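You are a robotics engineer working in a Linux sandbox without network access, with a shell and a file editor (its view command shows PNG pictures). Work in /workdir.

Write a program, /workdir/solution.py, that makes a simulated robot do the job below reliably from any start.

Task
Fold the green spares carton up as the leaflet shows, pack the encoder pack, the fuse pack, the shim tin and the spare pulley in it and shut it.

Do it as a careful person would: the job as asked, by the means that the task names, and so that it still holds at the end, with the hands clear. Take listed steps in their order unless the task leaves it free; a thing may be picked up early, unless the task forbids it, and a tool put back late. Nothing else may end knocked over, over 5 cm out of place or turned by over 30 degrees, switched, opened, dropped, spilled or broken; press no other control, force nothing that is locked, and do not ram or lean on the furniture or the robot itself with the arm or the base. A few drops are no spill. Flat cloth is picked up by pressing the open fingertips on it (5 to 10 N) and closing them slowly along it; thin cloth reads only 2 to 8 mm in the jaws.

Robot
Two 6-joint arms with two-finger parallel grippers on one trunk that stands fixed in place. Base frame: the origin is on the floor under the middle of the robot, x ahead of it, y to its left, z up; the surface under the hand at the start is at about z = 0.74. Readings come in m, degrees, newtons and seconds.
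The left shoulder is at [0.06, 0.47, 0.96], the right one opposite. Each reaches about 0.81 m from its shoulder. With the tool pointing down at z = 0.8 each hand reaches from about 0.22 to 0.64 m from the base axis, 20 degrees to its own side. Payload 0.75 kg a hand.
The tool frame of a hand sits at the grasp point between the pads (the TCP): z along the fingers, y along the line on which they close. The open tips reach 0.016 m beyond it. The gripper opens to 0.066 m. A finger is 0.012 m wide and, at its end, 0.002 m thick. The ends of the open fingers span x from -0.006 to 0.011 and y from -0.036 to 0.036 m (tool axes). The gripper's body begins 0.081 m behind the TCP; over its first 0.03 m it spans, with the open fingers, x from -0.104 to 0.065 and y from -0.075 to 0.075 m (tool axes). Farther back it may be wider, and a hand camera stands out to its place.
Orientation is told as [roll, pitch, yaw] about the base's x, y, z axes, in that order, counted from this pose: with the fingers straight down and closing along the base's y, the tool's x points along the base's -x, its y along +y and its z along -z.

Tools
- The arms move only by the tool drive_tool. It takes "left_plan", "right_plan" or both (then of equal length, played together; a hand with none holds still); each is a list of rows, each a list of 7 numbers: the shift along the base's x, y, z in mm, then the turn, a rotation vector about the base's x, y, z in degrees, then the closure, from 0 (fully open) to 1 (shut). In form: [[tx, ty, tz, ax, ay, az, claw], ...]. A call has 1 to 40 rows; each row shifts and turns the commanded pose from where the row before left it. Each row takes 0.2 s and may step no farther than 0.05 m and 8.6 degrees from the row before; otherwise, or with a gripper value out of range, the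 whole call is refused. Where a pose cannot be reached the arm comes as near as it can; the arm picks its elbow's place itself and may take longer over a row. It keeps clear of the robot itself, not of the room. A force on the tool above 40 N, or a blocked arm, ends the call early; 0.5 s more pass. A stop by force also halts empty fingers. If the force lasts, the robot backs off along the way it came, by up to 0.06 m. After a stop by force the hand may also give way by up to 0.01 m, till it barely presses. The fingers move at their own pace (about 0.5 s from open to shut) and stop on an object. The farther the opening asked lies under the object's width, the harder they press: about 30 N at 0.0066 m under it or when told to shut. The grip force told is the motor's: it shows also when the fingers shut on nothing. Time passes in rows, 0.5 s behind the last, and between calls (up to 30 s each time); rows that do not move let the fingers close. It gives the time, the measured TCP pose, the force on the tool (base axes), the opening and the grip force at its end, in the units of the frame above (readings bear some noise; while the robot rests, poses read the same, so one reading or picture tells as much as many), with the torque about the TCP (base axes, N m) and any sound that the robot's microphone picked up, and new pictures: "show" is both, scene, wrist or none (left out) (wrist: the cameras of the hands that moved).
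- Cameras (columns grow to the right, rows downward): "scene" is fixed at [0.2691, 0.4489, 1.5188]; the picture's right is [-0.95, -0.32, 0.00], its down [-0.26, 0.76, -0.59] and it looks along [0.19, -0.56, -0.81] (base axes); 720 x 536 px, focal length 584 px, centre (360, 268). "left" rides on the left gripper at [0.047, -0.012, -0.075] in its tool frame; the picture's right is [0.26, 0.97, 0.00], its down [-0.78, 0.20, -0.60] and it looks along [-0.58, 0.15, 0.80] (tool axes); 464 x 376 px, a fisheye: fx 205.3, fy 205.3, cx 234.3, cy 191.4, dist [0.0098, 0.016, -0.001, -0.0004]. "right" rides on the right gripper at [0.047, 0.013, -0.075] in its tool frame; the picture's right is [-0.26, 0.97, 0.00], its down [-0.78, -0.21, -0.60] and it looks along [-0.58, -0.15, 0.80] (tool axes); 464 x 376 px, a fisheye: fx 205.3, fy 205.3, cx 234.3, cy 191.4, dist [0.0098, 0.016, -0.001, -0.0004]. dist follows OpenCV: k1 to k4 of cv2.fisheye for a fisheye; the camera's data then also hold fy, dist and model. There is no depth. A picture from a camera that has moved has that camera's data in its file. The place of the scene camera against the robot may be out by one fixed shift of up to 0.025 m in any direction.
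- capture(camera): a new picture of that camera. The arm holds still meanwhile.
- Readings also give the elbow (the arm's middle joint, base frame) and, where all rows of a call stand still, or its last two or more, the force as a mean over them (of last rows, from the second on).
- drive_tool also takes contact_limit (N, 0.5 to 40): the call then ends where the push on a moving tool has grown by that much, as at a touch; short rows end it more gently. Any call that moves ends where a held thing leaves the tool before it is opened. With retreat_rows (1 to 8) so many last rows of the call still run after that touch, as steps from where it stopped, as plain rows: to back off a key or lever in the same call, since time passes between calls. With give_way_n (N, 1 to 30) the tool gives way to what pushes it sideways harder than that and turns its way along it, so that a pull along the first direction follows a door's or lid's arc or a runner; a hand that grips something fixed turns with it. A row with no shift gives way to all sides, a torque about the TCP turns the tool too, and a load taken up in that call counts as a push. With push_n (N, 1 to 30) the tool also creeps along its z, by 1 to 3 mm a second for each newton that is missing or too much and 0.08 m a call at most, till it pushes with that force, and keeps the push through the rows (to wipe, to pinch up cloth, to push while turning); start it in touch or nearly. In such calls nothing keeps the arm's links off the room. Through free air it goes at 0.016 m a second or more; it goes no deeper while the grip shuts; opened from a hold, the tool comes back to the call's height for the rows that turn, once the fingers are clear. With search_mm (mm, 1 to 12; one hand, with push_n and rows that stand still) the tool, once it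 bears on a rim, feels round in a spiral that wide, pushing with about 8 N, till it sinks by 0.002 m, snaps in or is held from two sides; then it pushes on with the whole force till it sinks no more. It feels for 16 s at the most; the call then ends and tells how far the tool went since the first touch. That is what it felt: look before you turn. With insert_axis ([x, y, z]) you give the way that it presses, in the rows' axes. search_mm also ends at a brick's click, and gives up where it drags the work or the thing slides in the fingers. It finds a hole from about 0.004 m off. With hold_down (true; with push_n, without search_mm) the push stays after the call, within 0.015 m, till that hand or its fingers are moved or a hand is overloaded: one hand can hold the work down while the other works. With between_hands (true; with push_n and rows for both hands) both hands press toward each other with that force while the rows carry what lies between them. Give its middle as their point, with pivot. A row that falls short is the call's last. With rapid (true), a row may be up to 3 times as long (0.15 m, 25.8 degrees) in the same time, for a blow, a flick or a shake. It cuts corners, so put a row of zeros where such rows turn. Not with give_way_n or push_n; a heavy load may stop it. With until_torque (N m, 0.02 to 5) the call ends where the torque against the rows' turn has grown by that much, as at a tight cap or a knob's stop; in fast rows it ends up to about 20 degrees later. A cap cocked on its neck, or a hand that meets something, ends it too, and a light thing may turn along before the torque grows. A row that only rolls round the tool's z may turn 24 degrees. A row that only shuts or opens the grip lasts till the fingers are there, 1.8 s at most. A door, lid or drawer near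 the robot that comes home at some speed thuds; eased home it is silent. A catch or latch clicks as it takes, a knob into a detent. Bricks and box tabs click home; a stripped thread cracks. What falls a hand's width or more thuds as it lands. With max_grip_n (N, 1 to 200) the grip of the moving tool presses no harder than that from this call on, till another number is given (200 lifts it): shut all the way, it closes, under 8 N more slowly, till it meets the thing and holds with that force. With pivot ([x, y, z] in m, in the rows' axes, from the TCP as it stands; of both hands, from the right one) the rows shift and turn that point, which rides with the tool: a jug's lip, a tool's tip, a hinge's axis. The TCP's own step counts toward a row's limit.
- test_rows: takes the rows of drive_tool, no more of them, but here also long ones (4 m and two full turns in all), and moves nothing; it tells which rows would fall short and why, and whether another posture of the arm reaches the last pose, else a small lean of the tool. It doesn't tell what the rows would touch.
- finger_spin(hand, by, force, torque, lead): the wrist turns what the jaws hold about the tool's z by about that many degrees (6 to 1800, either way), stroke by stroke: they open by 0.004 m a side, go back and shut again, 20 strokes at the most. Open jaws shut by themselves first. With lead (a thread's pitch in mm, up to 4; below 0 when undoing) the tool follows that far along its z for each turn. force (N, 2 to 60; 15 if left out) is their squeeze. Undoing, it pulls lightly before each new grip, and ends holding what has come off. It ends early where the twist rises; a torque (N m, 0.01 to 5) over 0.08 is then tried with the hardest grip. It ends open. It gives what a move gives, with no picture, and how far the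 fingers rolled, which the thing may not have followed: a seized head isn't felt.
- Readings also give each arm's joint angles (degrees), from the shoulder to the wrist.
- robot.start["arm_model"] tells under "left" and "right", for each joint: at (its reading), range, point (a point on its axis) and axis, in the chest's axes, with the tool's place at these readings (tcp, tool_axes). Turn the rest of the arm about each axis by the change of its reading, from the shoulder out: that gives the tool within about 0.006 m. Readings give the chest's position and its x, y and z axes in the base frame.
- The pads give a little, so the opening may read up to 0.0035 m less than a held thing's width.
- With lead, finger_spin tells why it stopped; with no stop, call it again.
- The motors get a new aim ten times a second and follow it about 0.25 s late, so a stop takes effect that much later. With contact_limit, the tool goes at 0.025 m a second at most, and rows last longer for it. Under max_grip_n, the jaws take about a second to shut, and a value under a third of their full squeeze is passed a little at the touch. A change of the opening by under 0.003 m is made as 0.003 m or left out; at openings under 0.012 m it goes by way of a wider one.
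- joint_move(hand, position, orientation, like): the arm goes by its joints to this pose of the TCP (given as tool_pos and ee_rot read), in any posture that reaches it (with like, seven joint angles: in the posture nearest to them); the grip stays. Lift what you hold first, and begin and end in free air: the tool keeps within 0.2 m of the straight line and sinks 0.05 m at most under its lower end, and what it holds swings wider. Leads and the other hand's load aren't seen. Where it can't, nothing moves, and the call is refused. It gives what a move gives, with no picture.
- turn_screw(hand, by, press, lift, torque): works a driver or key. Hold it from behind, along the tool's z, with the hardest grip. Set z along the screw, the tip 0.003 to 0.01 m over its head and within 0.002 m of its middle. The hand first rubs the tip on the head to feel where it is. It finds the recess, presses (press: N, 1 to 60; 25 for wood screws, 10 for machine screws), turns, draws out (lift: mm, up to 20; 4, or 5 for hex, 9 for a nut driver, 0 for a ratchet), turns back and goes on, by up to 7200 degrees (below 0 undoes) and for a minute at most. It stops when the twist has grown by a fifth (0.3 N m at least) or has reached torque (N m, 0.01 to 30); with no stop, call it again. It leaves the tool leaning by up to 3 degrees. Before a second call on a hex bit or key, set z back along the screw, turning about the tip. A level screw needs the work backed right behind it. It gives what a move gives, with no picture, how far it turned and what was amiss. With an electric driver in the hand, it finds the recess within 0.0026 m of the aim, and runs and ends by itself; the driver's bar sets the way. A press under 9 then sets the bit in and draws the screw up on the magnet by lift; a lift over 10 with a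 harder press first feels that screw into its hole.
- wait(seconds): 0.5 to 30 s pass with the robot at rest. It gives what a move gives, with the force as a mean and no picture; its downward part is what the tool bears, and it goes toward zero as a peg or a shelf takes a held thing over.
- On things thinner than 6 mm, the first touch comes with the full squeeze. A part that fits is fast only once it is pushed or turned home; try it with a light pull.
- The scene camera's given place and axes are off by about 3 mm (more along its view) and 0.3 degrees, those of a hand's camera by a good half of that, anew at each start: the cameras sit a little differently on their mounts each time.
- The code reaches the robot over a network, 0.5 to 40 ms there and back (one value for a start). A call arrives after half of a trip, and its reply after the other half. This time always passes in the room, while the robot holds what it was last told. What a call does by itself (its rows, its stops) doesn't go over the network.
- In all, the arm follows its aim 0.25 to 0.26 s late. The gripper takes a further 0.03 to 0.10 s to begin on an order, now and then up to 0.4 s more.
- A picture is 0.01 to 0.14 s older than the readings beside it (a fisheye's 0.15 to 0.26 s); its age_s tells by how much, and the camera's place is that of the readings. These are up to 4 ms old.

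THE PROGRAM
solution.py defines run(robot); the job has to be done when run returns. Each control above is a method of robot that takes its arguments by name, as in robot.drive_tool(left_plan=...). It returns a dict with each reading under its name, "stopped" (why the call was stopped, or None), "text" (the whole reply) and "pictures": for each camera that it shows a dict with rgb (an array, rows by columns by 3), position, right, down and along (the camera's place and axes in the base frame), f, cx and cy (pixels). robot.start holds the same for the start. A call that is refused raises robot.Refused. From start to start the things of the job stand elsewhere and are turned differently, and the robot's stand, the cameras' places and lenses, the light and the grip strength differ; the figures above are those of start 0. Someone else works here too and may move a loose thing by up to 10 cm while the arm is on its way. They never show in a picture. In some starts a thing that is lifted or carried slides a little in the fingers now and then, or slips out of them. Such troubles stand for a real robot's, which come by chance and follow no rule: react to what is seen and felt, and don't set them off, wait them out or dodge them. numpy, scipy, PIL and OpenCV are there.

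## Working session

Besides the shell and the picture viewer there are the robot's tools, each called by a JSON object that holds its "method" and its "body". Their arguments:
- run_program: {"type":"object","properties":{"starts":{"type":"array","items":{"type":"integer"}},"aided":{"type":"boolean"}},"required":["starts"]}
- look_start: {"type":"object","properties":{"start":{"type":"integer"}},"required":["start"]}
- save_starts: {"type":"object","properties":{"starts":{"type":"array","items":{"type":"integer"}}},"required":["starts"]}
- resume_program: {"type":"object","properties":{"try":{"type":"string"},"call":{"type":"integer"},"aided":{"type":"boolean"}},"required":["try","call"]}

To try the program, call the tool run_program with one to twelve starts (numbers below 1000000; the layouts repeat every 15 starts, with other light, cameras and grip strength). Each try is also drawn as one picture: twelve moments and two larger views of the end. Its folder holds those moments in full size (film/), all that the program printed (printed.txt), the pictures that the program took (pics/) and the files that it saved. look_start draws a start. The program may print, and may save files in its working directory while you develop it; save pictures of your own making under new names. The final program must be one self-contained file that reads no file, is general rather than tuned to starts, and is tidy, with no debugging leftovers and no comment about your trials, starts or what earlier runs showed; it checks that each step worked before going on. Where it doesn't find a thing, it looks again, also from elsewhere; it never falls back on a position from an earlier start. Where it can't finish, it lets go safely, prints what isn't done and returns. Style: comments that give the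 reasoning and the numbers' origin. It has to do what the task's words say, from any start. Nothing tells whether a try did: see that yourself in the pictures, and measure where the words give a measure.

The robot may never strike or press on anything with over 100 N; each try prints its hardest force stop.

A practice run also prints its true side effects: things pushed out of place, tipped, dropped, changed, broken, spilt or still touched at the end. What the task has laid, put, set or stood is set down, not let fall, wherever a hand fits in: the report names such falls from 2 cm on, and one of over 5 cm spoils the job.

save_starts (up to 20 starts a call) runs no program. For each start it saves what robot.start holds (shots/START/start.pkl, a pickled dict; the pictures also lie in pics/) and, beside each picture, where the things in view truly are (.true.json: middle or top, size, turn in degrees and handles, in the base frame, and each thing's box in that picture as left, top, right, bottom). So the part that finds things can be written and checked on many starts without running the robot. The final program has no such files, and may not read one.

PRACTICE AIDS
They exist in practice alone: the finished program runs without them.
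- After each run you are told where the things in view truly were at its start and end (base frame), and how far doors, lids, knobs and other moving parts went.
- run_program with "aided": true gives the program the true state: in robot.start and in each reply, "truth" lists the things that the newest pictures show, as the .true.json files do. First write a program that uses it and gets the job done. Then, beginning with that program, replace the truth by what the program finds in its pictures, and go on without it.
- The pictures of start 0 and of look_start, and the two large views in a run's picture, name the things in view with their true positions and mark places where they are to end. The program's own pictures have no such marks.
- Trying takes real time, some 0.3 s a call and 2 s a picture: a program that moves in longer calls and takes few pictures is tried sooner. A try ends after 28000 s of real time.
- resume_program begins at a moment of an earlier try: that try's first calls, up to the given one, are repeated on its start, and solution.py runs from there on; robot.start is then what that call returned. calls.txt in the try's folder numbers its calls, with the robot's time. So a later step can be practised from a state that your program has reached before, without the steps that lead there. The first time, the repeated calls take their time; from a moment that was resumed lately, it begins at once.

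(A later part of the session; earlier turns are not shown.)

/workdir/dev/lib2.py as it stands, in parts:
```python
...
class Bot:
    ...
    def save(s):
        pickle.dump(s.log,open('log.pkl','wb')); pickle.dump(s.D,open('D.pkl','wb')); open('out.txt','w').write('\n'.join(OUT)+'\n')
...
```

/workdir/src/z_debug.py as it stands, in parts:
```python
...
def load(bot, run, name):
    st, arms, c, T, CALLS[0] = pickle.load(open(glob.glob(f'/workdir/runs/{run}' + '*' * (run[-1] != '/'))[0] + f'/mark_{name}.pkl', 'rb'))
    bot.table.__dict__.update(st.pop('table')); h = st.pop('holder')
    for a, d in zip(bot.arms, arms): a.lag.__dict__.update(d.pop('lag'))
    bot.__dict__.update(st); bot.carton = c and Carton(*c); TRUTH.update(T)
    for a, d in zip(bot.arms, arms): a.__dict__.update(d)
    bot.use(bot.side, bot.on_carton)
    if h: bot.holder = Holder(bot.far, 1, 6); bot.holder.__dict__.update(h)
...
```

```bash
cd /workdir; cat src/e_table.py src/f_front.py
```

```text
# ---------------------------------------------------------------- laying the table out

# Places for the left fingertips to look down from (x, y, lean away from the robot). From the
# first the two cameras see all but what the fingers hide; the others look behind them.
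LOOKOUTS = [(350, 190, 0), (470, 110, 10), (330, 290, 0), (480, 250, 15), (280, 110, 0)]
LOOKOUT_HEIGHT = 240  # over the tallest thing on the table, the 210 mm roller


def survey(bot, wanted=(), unsure=()):
    """Looks down with both hands till the carton and the wanted items have been seen."""
    missing, carton = set(wanted), None
    for x, y, lean in LOOKOUTS:
        bot.use(1)
        for arm in bot.arms:
            arm.tip = BETWEEN
        bot.glide(*([To((*arm.at[:2], max(arm.at[2], LOOKOUT_HEIGHT - 60))),
                     To((x, y * arm.side, LOOKOUT_HEIGHT), ry(-lean), OPEN)] for arm in bot.arms))
        views = [bot.view(arm) for arm in bot.arms]
        for arm, view in zip(bot.arms, views):
            if not arm.mount.any():
                arm.mount = mount_error(view, arm.pose[1], arm.opening)
                view.mount = arm.pose[1] @ arm.mount
        guess = (carton or bot.carton or Carton((400, 0, 0))).copy()
        if carton is None:
            search(guess, views, (120, 120, 42) if bot.carton else (144, 204, 66))
        for arm, view in zip(bot.arms, views):
            found = locate(carton or guess, view, (3, 3, 1) if carton else (30, 30, 10), unsure)
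            if found is None:
                view.fix = view.guess
            else:
                carton = bot.carton = found
                arm.fix = view.fix
            missing -= set(bot.table.take_in(view, arm.side))
        if carton and not missing:
            return
    raise Trouble('not found: ' + ', '.join(sorted(missing) + ['the carton'] * (carton is None)))


def choose_place(table):
    """Where the carton is folded (x, y), and the x at which it is packed and shut. Both arms
    reach all of its front near (385, 0), and all of its lid once it is drawn in to x = 295.
    The hands need a lane 370 mm wide."""
    x = max(385, table.edge() + 145)
    lane = table.standing()[(MAP[:, 0, 0] > x - 110) & (MAP[:, 0, 0] < x + 215)].sum(0)
    y = min(range(-60, 61, 10), key=lambda y: lane[abs(MAP[0, :, 1] - y) < 185].sum() + 5 * abs(y))
    return x, y, max(304, table.edge() + 55)


# Outermost points of a hand's body in tool axes: the rail's ends and both cameras.
BODY = np.array([(x, y, -78) for x in (-15, 25) for y in (-75, 75)]
                + [(x, y, z) for x, z in ((66, -72), (66, -105), (-105, -90), (-105, -140)) for y in (-28, 28)])


def within_reach(arm, at, R):
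    """Whether a hand can stand there, 25 mm short of its full reach, with its body over the
    trays and clear of the robot's platform (x < 172, up to 90 mm over the table)."""
    p, tool = arm.as_read(V(*at), R)
    q = inverse(arm.shoulder, p, tool, V(-50 * arm.side, 20, 80, 0, 80, 0))
    body = p + BODY @ tool.T - TABLE * UP
    return (in_range(q) and 40 < q[2] < 165 and q[1] < 62 and 15 < q[4] and abs(q[5]) < 160
            and body[:, 2].min() > 35 and np.all((body[:, 0] > 185) | (body[:, 2] > 102)))


Grasp = namedtuple('Grasp', 'arm yaw lean width')
GRASP_HEIGHT = 5  # of the fingertips over an item's foot
CARRIED = GRASP_HEIGHT + 40  # over the trays' rims
ITEM_GRIP = 8     # N: many times an item's weight, and light on the card packs
PACKING_LEAN = -12  # keeps the hand's cameras off the open lid


def choose_grasp(bot, name, to_pack):
    """The most upright grasp that has room for the fingers, across the narrow side if it can be.
    To go in the carton it has to be across that side and at the packing lean, or it is None."""
    pose, (length, width, _) = bot.table.items[name], ITEMS[name]
    room, options = room_round(bot.table.taken(but=name)), []
    for arm in bot.arms:
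        for by in range(0, 360, 90 if length > width else 15):
            yaw, span = wrap(pose[2] + by), length if by % 180 else width
            fingers = pose[:2] + np.outer((1, -1), rz(yaw)[:2, 1]) * (span / 2 + 15)
            tight = max(0, 20 - room[cell(fingers)].min())
            cost = abs(yaw + 20 * arm.side) / 60 + 4 * (span > width) + tight + 6 * (arm.side * pose[1] < 0)
            leans = [PACKING_LEAN] * (span == width and tight < 10) if to_pack else range(-36, 37, 12)
            options += [(cost + abs(lean) / 8, Grasp(arm, yaw, lean, span)) for lean in leans if abs(yaw) < 150]
    for _, grasp in sorted(options, key=lambda option: option[0]):
        if all(within_reach(grasp.arm, (*pose[:2], z), rz(grasp.yaw) @ ry(grasp.lean)) for z in (GRASP_HEIGHT, 80)):
            return grasp
    if not to_pack:
        raise Trouble(f'the {name} is out of reach')
    return None


def over(xy, z, yaw, lean, width=None):
    """Fingers that lean reach a little past the item's middle, so that their pads lie on it."""
    return To(V(*xy[:2], z) - rz(yaw)[:, 0] * 7 * sind(lean), rz(yaw) @ ry(lean), width)


def transfer(bot, arm, to, height=110):
    """Brings an empty hand to a place by way of a height that clears the open carton's walls."""
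    there = V(*to.at)
    bot.glide(**bot.way(arm, [To((*arm.at[:2], max(arm.at[2], height))),
                              To((*there[:2], max(there[2], height)), to.R, to.width), to]))


def pick_up(bot, name, to_pack=False):
    """Takes an item in the fingers, looking at it from close by first. Returns the grasp."""
    bot.use(1)
    for _ in range(4):
        pose, grasp = bot.table.items[name], choose_grasp(bot, name, to_pack) or choose_grasp(bot, name, False)
        arm, (_, yaw, lean, width) = grasp.arm, grasp
        arm.tip = BETWEEN
        transfer(bot, arm, over(pose, 60, yaw, lean, OPEN))
        view = bot.view(arm)
        seen = find_item(view, colours(view), name, pose, 140)
        if seen is None:
            survey(bot, [name])
            continue
        turned = wrap(seen[2] - pose[2], 180) if 'pack' in name else 0
        bot.table.items[name] = seen
        if norm(seen[:2] - pose[:2]) < 22 and abs(turned) < 15:
            break
    else:
        raise Trouble(f'the {name} is not where it was seen')
    arm.fix, yaw = view.fix, yaw + turned
    bot.glide(**bot.way(arm, [over(seen, 27, yaw, lean, min(OPEN, width + 22))]), within=2)
    bot.move(**bot.way(arm, [over(seen, GRASP_HEIGHT, yaw, lean)]), step=8, rest=1)
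    if arm.at[2] > GRASP_HEIGHT + 7:
        raise Trouble(f'the fingers do not get down beside the {name}')
    bot.move(**bot.way(arm, [To(width=0)]), rest=4, max_grip_n=ITEM_GRIP)
    check_held(arm, name, width)
    arm.load = name
    return Grasp(arm, yaw, lean, width)


def check_held(arm, name, width):
    if not width - 6 < arm.opening < width + 4:  # the pads give by up to 3.5 mm
        raise Trouble(f'the {name} is not in the fingers')


def set_down(bot, name, grasp, xy, yaw, floor, gap):
    """Lowers the held item on to a surface and lets go by `gap` only when it stands there."""
    arm = grasp.arm
    bot.glide(**bot.way(arm, [over(xy, floor + GRASP_HEIGHT + 24, yaw, grasp.lean)]), within=2, step=15)
    check_held(arm, name, grasp.width)
    down = over(xy, floor + GRASP_HEIGHT - 1, yaw, grasp.lean)
    down.force = -2 * UP
    bot.move(**bot.way(arm, [down]), step=6, rest=2)
    bot.move(**bot.way(arm, [To(width=min(OPEN, arm.opening + gap))]), rest=2, max_grip_n=200)
    arm.load = None
    bot.move(**bot.way(arm, [To(arm.at + 25 * arm.as_true(*arm.goal)[1][:, 2])]), step=10)


def kept_clear(bot):
    """The lane that the hands work in and all that the blank sweeps on its way there."""
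    taken = (abs(MAP[..., 1] - bot.place[1]) < 200).astype('u1')
    for share in np.linspace(0, 1, 8):
        pose = bot.carton.pose + share * (V(*bot.place[:2], 0) - bot.carton.pose)
        for panel in PANELS.values():
            paint(taken, pose[:2] + np.array(panel.outline) @ rz(pose[2])[:2, :2].T)
    return taken


def in_the_way(bot, name):
    return room_round(kept_clear(bot))[cell(bot.table.items[name])] < 35


def lay_aside(bot, name, grasp):
    """Puts the held item on the nearest free spot from which it can be packed, square to the robot."""
    arm, pose = grasp.arm, bot.table.items[name]
    lane, room = room_round(kept_clear(bot)), room_round(bot.table.taken(but=name) | (1 - bot.table.seen))
    x, y = MAP[::6, ::6, 0], MAP[::6, ::6, 1]
    cost = norm(MAP[::6, ::6] - pose[:2]) + 20 * np.maximum(0, 65 - room[::6, ::6])
    cost[(lane[::6, ::6] < 48) | (x < bot.table.edge() + 50) | (y * arm.side < 0) | (abs(y) > 360)] = np.inf
    square_on = 0 if grasp.width == ITEMS[name][1] else 90
    yaw = grasp.yaw - wrap(grasp.yaw - square_on, 180) if 'pack' in name else grasp.yaw
    spots = MAP[::6, ::6].reshape(-1, 2)[np.argsort(cost, None)[:np.isfinite(cost).sum()]]
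    spot, yaw = next(((s, w) for s in spots for w in (yaw, grasp.yaw)
                      if within_reach(arm, (*s, GRASP_HEIGHT), rz(w) @ ry(grasp.lean))
                      and all(within_reach(arm, (*s, z), ry(PACKING_LEAN)) for z in (GRASP_HEIGHT, 80))),
                     (pose[:2], grasp.yaw))
    bot.glide(**bot.way(arm, [over(pose, CARRIED, grasp.yaw, grasp.lean), over(spot, CARRIED, yaw, grasp.lean)]), step=22)
    set_down(bot, name, grasp, spot, yaw, 0, 18)
    bot.table.items[name] = V(*spot, pose[2] + yaw - grasp.yaw)
    if in_the_way(bot, name):
        raise Trouble(f'there is no free spot for the {name}')


# ---------------------------------------------------------------- holding the carton

SLANT = rx(-45)             # near hand: the lower finger can slide under a flap
PRESS = rx(30) @ rz(-90)    # far hand: both fingertips down, the body out of the way


def press_down(bot, at, force, width=None, R=None):
    """Sets the far fingertips on card that lies on the table, wherever they meet it."""
    arm = bot.far
    bot.glide(far=[To(V(*at) + 9 * UP, R, width)], within=2.5)
    bot.move(far=[To(at, force=-6 * UP)], step=5, rest=1)
    for _ in range(3):
        here = arm.at
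        arm.settle()
        bot.move(far=[To(force=-force * UP)], rest=1)
        if here[2] - arm.at[2] < 2:
            break
    if abs(arm.at[2] - at[2]) > 9:
        raise Trouble('the holding fingers do not rest on the card')
    bot.holder = Holder(arm, force, force / 2)


def hold(bot, u, v, force=14, look=True, yaw=0, width=OPEN):
    """The far hand presses the carton on the table. While the carton lies tilted on a finger
    it cannot be measured, and the hand's last fix for this attitude is used."""
    arm = bot.far
    arm.tip = BETWEEN
    way = [To((u, v - 10, 90), rz(yaw) @ PRESS, OPEN), To((u, v, 35 if width == OPEN else 55))]
    if look:
        bot.approach(arm, way)
        arm.hold_fix = arm.fix
    else:
        arm.fix = arm.hold_fix
        bot.glide(far=way)
    bot.move(far=[To(width=width)])
    press_down(bot, (u, v, CARD), force)


def let_go(bot, height=90):
    """The holder takes its force off before it rises, so that it doesn't drag the carton."""
    if bot.holder:
        bot.holder, here = None, bot.far.at
        bot.far.settle()
        bot.move(far=[To(here)] + [To(width=30), To(), To()] * (bot.far.width == 0) + [To(here + 9 * UP)], step=3)
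        bot.glide(far=[To(V(*here[:2], height) - V(0, 10, 0))])


def work_from(bot, side, height=130, out=150):
    """Makes the hand on that side the near one, with both hands out of each other's way."""
    let_go(bot)
    bot.use(side, on_carton=True)
    for arm in bot.arms:
        arm.tip = BETWEEN
    bot.glide(*([To((*arm.at[:2], max(arm.at[2], height - 30))), To((0, out * s, height), rx(-30 * s), OPEN)]
                for arm, s in ((bot.near, 1), (bot.far, -1))))


def slide(bot, pose):
    """Slides the flat blank to a pose; fingertips grip the card better than the table does. It
    takes both hands, for it pivots under one."""
    for side in (1, -1):
        bot.use(side, on_carton=True)
        hold(bot, 0, -85, 9, yaw=10 - side * bot.carton.pose[2] / 2)  # the wrist is near the end of its roll
    arms, old, new = (bot.near, bot.far), bot.near.frame, Frame(pose, bot.side)
    R = old.axes.T @ new.axes
    ends = [To(old.axes.T @ (new.origin - old.origin) + R @ arm.at, R @ arm.as_true(*arm.goal)[1]) for arm in arms]
    for arm, end in zip(arms, ends):
        end.force = 3 * (end.at - arm.at) / max(norm(end.at - arm.at), 10) - 9 * UP
    for _ in range(3):
        bot.move(*([end] for end in ends), step=10, swing=3, rest=1)
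        short = [(end.at - arm.at) * [1, 1, 0] for arm, end in zip(arms, ends)]
        if norm(short).max() < 4:
            break
        for arm, end, gap in zip(arms, ends, short):
            end.force[:2] = np.clip(end.force + 0.7 * arm.spring() @ gap, -8, 8)[:2]
    bot.carton.pose, bot.holder = pose.copy(), None
    bot.use(bot.side, on_carton=True)
    bot.move(*([To(arm.at), To(arm.at + 12 * UP)] for arm in arms), step=4)
    bot.glide(*([To(arm.at + 60 * UP)] for arm in arms))
    bot.look(bot.far)


def lay_out(bot):
    pose = V(*bot.place[:2], 0)
    for _ in range(4):
        if norm(bot.carton.pose[:2] - pose[:2]) < 12 and abs(bot.carton.pose[2]) < 3:
            return
        work_from(bot, 1)
        slide(bot, pose)
    raise Trouble('the blank does not slide into place')

# ---------------------------------------------------------------- folding: sides and front

# Card springs back: a crease keeps some 0.6 of the angle it was held at, and takes about ten
# seconds to get there. So each is folded past its right angle, as far as it goes, and held.
DWELL = 9


def check_fold(bot, name, expected, least):
    bot.carton.angles[name] = expected
    bot.look(bot.near, unsure={name: (0, expected + 20)})
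    if bot.carton.angles[name] < least:
        raise Trouble(f'the {name} stands at {bot.carton.angles[name]:.0f} degrees only')


# A finger's edges, from the middle of its tip's inner edge, for a hand that points down.
FINGER = np.array([(x, y, z) for z in np.arange(0, 70, 2.) for x in (-5 - 0.206 * z, 0, 5 + 0.305 * z)
                   for y in (0.07 * z, 2 + min(0.412 * z, 30))])


def touch(name, angles, u, v, R, fingers=(1,)):
    """Where a fingertip is when the finger (1 the near one, -1 the other) just touches a panel's
    outer face, the tip being over the point (u, v) of the flat blank; and the way to push."""
    Q, t = placed(angles)[name]
    points = np.vstack([FINGER * [1, side, 1] for side in fingers]) @ R.T @ Q + [u, v, 0]
    flat = [i for i in family(name) if NAMES[i] == name or NAMES[i] not in angles]
    on = np.isin(panel_at(points[:, :2]), flat)
    return Q @ V(u, v, -points[on, 2].max()) + t, Q[:, 2]


def round_u(angle, radius, hinge=91.5):
    """A point on the left side's swing, the way out from its hinge and the way on."""
    out = V(0, cosd(angle), sind(angle))
    return V(0, hinge, CARD / 2) + radius * out, out, np.cross((1, 0, 0), out)


def prise_up(bot):
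    """No finger gets under flat card, and friction on a flap's edge is too weak to crease it.
    So the far flap is pinned and the whole blank lifted by its near edge: the long lever creases
    the far flap, and the near finger ends under the near one."""
    arm = bot.near
    hold(bot, 0, -104)
    arm.tip = LOWER
    bot.approach(arm, [To((0, 150, 80), SLANT, OPEN), To((0, 146, 22))])
    slant_fix = arm.fix
    bot.approach(arm, [To((0, 146, 22), rx(-5))], moved=False)  # upright, the tip keeps the edge
    edge = V(0, 135.3, 0)
    bot.glide([To(edge + (0, 8, 7))], within=2)
    bot.move([To(edge + (0, 8, -1), force=-UP), To(edge + (0, 3, -1), force=-UP)], step=4)
    away = arm.frame.axes.T @ (arm.pose[0] - arm.shoulder) * [1, 1, 0]
    away *= 1.2 / norm(away)  # pushing along the arm, where it is stiff

    def poke(angle):
        at, out, on = round_u(angle, 226.8, -91.5)
        return To(at, force=away - 8 * out + on)

    def lift(angle):
        at, _, on = round_u(angle, 214, -91.5)
        return To(at, force=on)

    bot.move([To(edge, force=away + (0, -8, -3))], step=4, rest=1)
    bot.move([poke(a) for a in (0, 0.5, 1, 2, 3, 5, 8, 12, 16, 20, 24, 28)], step=8)
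    if (arm.at - poke(28).at) @ round_u(28, 0)[1] < -7:  # with nothing to push on, it overshoots
        raise Trouble('the fingertip has lost the edge of the blank')
    bot.wait(4)
    bot.move([poke(a) for a in (24, 20, 16, 12)] + [To(poke(12).at), To(round_u(12, 245, -91.5)[0])], step=12)
    arm.fix = slant_fix
    bot.glide([To((0, 155, 25), SLANT), To((0, 146, 12))], step=15)
    bot.move([To((0, 140, 5)), To((0, 123, 4))] + [lift(a) for a in (10, 20, 30, 36, 42)], step=12)
    bot.wait(5)
    bot.move([lift(a) for a in (30, 20, 10)] + [To((0, 123, 2))], step=15)
    let_go(bot, 50)
    bot.carton.angles[f'{bot.far.name} side'] = 16
    hold(bot, 0, -15, look=False)


def fold_side(bot):
    arm, name = bot.near, bot.mine('side')
    if bot.carton.angles[name] < 10:
        prise_up(bot)
    else:
        hold(bot, 0, -15)
        arm.tip = LOWER
        bot.approach(arm, [To((0, 150, 80), SLANT, OPEN), To((0, 146, 22))], unsure={name: (0, 70)})
        bot.glide([To((0, 142, 7))], within=2)
        bot.move([To((0, 139, 2)), To((0, 125, 3))], step=6)

    def push(angle, force=0):
        at, _, on = round_u(angle, 33)
        return To(at, force=force * on)

    bot.move([push(a, 4) for a in np.linspace(15, 110, 7)], step=10, rest=2)
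    bot.carton.angles[name] = 110
    bot.look(arm, unsure={name: (80, 130)})
    bot.servo([push(125, 4), push(137, 5), push(145, 7), push(152, 8)], again=1)
    bot.wait(DWELL + 2)
    bot.move([push(a) for a in range(140, 60, -15)] + [To((0, 120, 30))], step=10)
    bot.glide([To((0, 140, 70))])
    ears = [bot.mine('front ear'), bot.mine('back ear')]
    bot.carton.angles.update({name: 88, ears[0]: -15, ears[1]: -15})
    bot.look(arm, unsure={name: (0, 105), ears[0]: (-50, 5), ears[1]: (-50, 5)})
    if bot.carton.angles[name] < 85:
        raise Trouble(f'the {name} has not stayed up')
    # A side that leans in would dig its ear into the base: the inner finger draws it out a little.
    bot.glide([To((0, 130, 60), rx(-12))])
    bot.move([To((0, 130, 16)), To((0, 168, 16), force=(0, 1, 0)), To((0, 150, 16)), To((0, 150, 60))], step=10)
    bot.carton.angles[name] -= 12


def sweep_ear(bot, name, push, top):
    """`push` gives the hand's place for an angle of the ear, a force and a standoff."""
    def start(up):
        return push(bot.carton.angles[name], back=14, up=up)

    known = bot.carton.angles[name]
    way = [To(start(up).at, start(up).R, max(start(up).width, 40)) for up in (75, 46)]  # shut, it sees little
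    bot.approach(bot.near, way, unsure={name: (known - 12, known + 12)})
    bot.glide([start(40)], within=2.5)
    bot.move([start(0)], step=12)
    bot.move([push(a, 1.5) for a in np.arange(bot.carton.angles[name], top - 10, 15)], step=10, swing=8)
    bot.servo([push(top, 1.5)], again=1)
    bot.wait(DWELL)
    bot.move([push(a) for a in np.arange(top - 15, 80, -15)] + [push(75, back=7)], step=12, swing=8)
    bot.glide([push(75, back=7, up=58)], step=20)


def fold_front_ear(bot):
    """The ear is taken in the fork of the fingers and pushed low down, by a finger that leans
    back and rolls with it. Pushed at its top, it would bend the side with it."""
    let_go(bot, 45)
    hold(bot, 22, -40)
    bot.near.tip = BETWEEN

    def push(angle, force=0, back=0, up=0):
        along, width = V(-cosd(angle), -sind(angle), 0), np.interp(angle, (10, 45), (48, 28))
        R = turn(along * np.clip(angle / 7, 0, 16)) @ rz(0.75 * angle)
        angles = {'left side': bot.carton.angles[bot.mine('side')], 'left front ear': angle}
        at, on = touch('left front ear', angles, -99, 103, R)
        return To(at - back * on + up * UP - R[:, 1] * width / 2, R, width, force * on)

    sweep_ear(bot, bot.mine('front ear'), push, 133)
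    check_fold(bot, bot.mine('front ear'), 80, 68)


def raise_front_wall(bot):
    """The far hand lifts the carton by its side, for the near finger to get under the front."""
    near, far, R = bot.near, bot.far, rx(-48)
    if far.hold_fix is None:
        hold(bot, 10, -35)
    let_go(bot)
    near.tip, far.tip = LOWER, BETWEEN
    side = bot.carton.angles[f'{far.name} side']

    def pinch(lift, radius=24, width=0):
        tilt = ry(lift / 4.2)  # the carton rocks on its lid's end
        at = V(200, 0, 0) + tilt @ V(-235, -91.5 - radius * cosd(side), 1.5 + radius * sind(side))
        return To(at, tilt @ rx(90 - side + min(lift / 3, 6)), width)

    under = V(-140, 72, 4)
    bot.approach(far, [pinch(0, 95, 33), pinch(0, 62, 33)])
    bot.approach(near, [To(under + (0, 30, 90), R, OPEN), To(under + (0, 28, 22))], moved=False)
    bot.glide([To(under + (0, 26, 8))], [pinch(0, 52, 33)], within=2)
    bot.move(far=[pinch(0, width=33), pinch(0)], step=15, rest=3, max_grip_n=20)
    bot.move(far=[pinch(28)], step=10, rest=1)
    bot.move([To(under + (0, 25, 2)), To(under)], step=10)
    bot.move(far=[pinch(2), pinch(2, width=33)], step=12, rest=2, max_grip_n=200)
    bot.move(far=[pinch(0, 80, 33)], step=15)
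    hold(bot, 60, -25, 15, look=False)
    bot.look(near, unsure={'front wall': (0, 24)})

    def push(angle, force=3.5):
        out, on = V(-cosd(angle), 0, sind(angle)), V(sind(angle), 0, cosd(angle))
        return To(V(-61.5 - 12, 72, 1.5 - 12) + 72 * out - 1.5 * on, force=force * on)  # the tip reaches past the edge

    bot.move([push(a) for a in (20, 30, 45, 60)], step=10)
    bot.servo([push(a) for a in (75, 86, 88)])  # past 90 it would shut the sides out
    bot.wait(DWELL)
    bot.move([push(a, 0) for a in (80, 65, 50, 42)], step=12)
    bot.glide([To(push(42).at + (0, 40, 25))], step=20)
    check_fold(bot, 'front wall', 52, 40)


def square_sides(bot):
    """A crease rests anywhere in a band of 13 degrees, and the work on ears and front leaves
    the sides at its outer end. The inner wall cannot be rolled over them then. So both hands
    nudge them upright, which also keeps the carton in its place."""
    flip = V(1, -1, 1)

    def both(*way):
        return way, [To(to.at * flip, to.R * np.outer(flip, flip), OPEN, to.force * flip) for to in way]

    def push(angle, force=0, back=0, up=0):
        at, _, on = round_u(angle, 33)
        return To(at - (back + CARD / 2) * on + up * UP, SLANT, OPEN, force * on)

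    let_go(bot)
    bot.near.tip, bot.far.tip = LOWER, LOWER * flip
    for arm, way in zip((bot.near, bot.far), both(push(75, back=25, up=60), push(75, back=25, up=10))):
        bot.approach(arm, way, moved=arm is bot.near)
    bot.glide(*both(push(75, back=6)), within=2.5)
    bot.move(*both(push(75), push(88, 1.5), push(98, 3)), step=4, rest=4)
    bot.move(*both(push(88), push(75, back=8)), step=5)
    bot.glide(*both(push(75, back=20, up=50)))


def roll_inner_wall(bot):
    """One finger rolls the inner wall over; the other comes down outside the front wall."""
    arm, v, R = bot.near, 56, rz(90)
    bot.carton.angles.update({'left side': 89, 'right side': 89})
    hold(bot, 60, -25, 15)
    start = bot.carton.angles['front wall']
    arm.tip = BETWEEN

    def roll(angle, force, drag=0, back=0):
        """`angle` is the sum of the three creases."""
        angles = {'front wall': min(angle, 90), 'wall top': np.clip(angle - 90, 0, 92), 'inner wall': max(angle - 182, 0)}
        at, on = touch('inner wall', angles, -141 - max(0, 90 - angle) / 5, v, R, (-1,))
        width = 24 if angle < 85 else 56  # narrow near the robot's platform
        return To(at - back * on - (width / 2, 0, 0), R, width, force * on + drag * np.cross((0, -1, 0), on))

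    def sink(z, width, force):
        return To((-63 + width / 2, v, z), R, width, (2, 0, -force))

    first = roll(start, 0, back=7)
    bot.approach(arm, [To(first.at + (0, 20, 55), R, first.width), To(first.at + (0, 0, 30))])
    bot.glide([first], within=2)
    bot.move([roll(a, 2.5 * (a - start) / (90 - start)) for a in np.linspace(start, 80, 4)], step=12)
    extra = bot.servo([roll(88, 3), roll(100, 5), roll(120, 6), roll(140, 6), roll(160, 6), roll(178, 7, 1), roll(195, 8, 2), roll(208, 8, 3)])
    mark(bot, 'hooked')
    extra = bot.servo([sink(*a) for a in ((28, 44, 6), (20, 38, 6), (14, 38, 6), (9, 38, 4), (6, 36, 3))],
                      extra, (0, 0, 1))
    # Shut at the foot of the wall, the jaws bring the tabs over their slots.
    bot.move([To((arm.at[0] - 14, v, 5), R, 0, extra)], rest=4, max_grip_n=200)
    bot.carton.pose[:2] += arm.frame.axes[:2, 0] * (arm.at[0] + 63 - arm.opening / 2)
    bot.use(bot.side, on_carton=True)


def press_tabs_home(bot):
    """With the wall still pinched, the far hand presses on its top; the tabs click into their
    slots as the pinch opens."""
    near, far = bot.near, bot.far
    let_go(bot)
    bot.carton.angles.update({'left side': 90, 'right side': 90, 'left front ear': 90, 'right front ear': 90,
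                              'front wall': 90, 'wall top': 75, 'inner wall': 105})
    bot.approach(far, [To((-56, -60, 80), rx(20), OPEN)])
    bot.glide(far=[To((-56, -60, 55), width=0)], within=2)
    heard = bot.move(far=[To((-56, -60, 46), force=-f * UP) for f in (4, 4, 12, 20, 26)], step=4, rest=2)
    heard += bot.move([To(width=20)], rest=3)
    here = far.at
    bot.move(far=[To(here), To(here + 10 * UP)], step=5)
    bot.glide([To(near.at + 70 * UP)], [To((-56, -90, 100), width=OPEN)], step=20)
    bot.carton.angles.update({'wall top': 90, 'inner wall': 90})
    if 'click' not in heard:
        raise Trouble('the tabs have not clicked')
    bot.look(near)
```

```bash
cd /workdir; python3 -c "
from PIL import Image
ims=[Image.open(f'runs/057_start13/pics/{n}.png') for n in ('637_left','639_left','641_left','644_right')]
W=Image.new('RGB',(464*2,376*2))
for i,m in enumerate(ims): W.paste(m,(464*(i%2),376*(i//2)))
W=W.resize((1392,1128),Image.LANCZOS)
W.save('/tmp/m.png')"; ls runs/057_start13/film start0 start0/pics
```

```text
runs/057_start13/film:
00_832s.png
01_832s.png
02_878s.png
03_878s.png
04_878s.png
05_878s.png
06_926s.png
07_926s.png
08_926s.png
09_926s.png
10_937s.png
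11_937s.png

start0:
pics

start0/pics:
000_left.json
000_left.png
000_right.json
000_right.png
000_scene.json
000_scene.png
```

View /tmp/m.png

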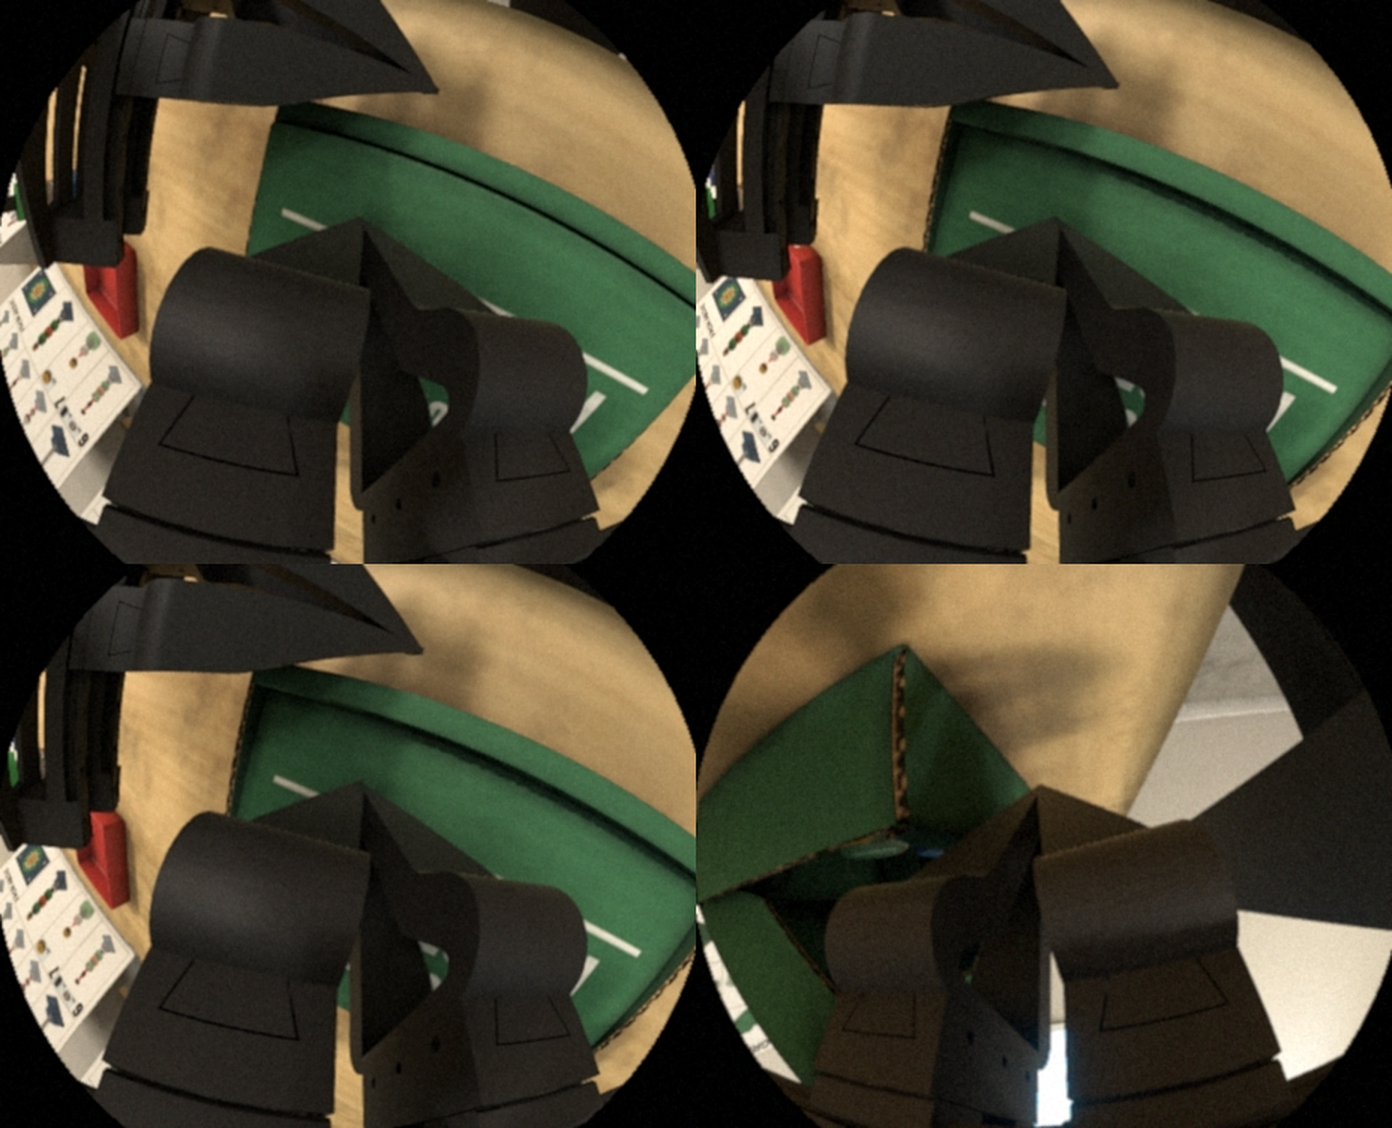

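```bash
cd /workdir; ls shots/0/pics; python3 - <<'E'
import json,glob
d=json.load(open(glob.glob('shots/0/pics/*scene*.true.json')[0]))
d=d if isinstance(d,list) else d.get('things',d)
for t in d:
    if 'carton' in t['name'] and ('lid' in t['name'] or t['name'].endswith('carton') or 'inner' in t['name']): print({k:v for k,v in t.items() if k!='box'})
E
tail -5 runs/057_start13/calls.txt | cut -c1-200
```

```text
000_left.json
000_left.png
000_left.true.json
000_right.json
000_right.png
000_right.true.json
000_scene.json
000_scene.png
000_scene.true.json
{'name': 'green spares carton', 'centre': [0.386, 0.016, 0.741], 'size': [0.183, 0.123, 0.003], 'yaw': -96.0, 'tilt': 0, 'foot_top_z': [0.74, 0.743]}
{'name': 'green spares carton right lid wing', 'centre': [0.539, -0.104, 0.741], 'handles': [[0.547, -0.116, 0.741]], 'moves': 'turns', 'axis': [-0.99, 0.1, 0.0], 'pivot': [0.538, -0.088, 0.741], 'now': 0.0, 'shut_open': [90.0, 0.0]}
{'name': 'green spares carton lid', 'centre': [0.547, -0.001, 0.741], 'moves': 'turns', 'axis': [-0.1, -0.99, 0.0], 'pivot': [0.49, 0.005, 0.741], 'now': -0.0, 'shut_open': [90.0, 0.0]}
577 926.1 s drive_tool
578 926.1 s capture
579 935.6 s wait
580 935.6 s capture
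581 936.6 s wait
```

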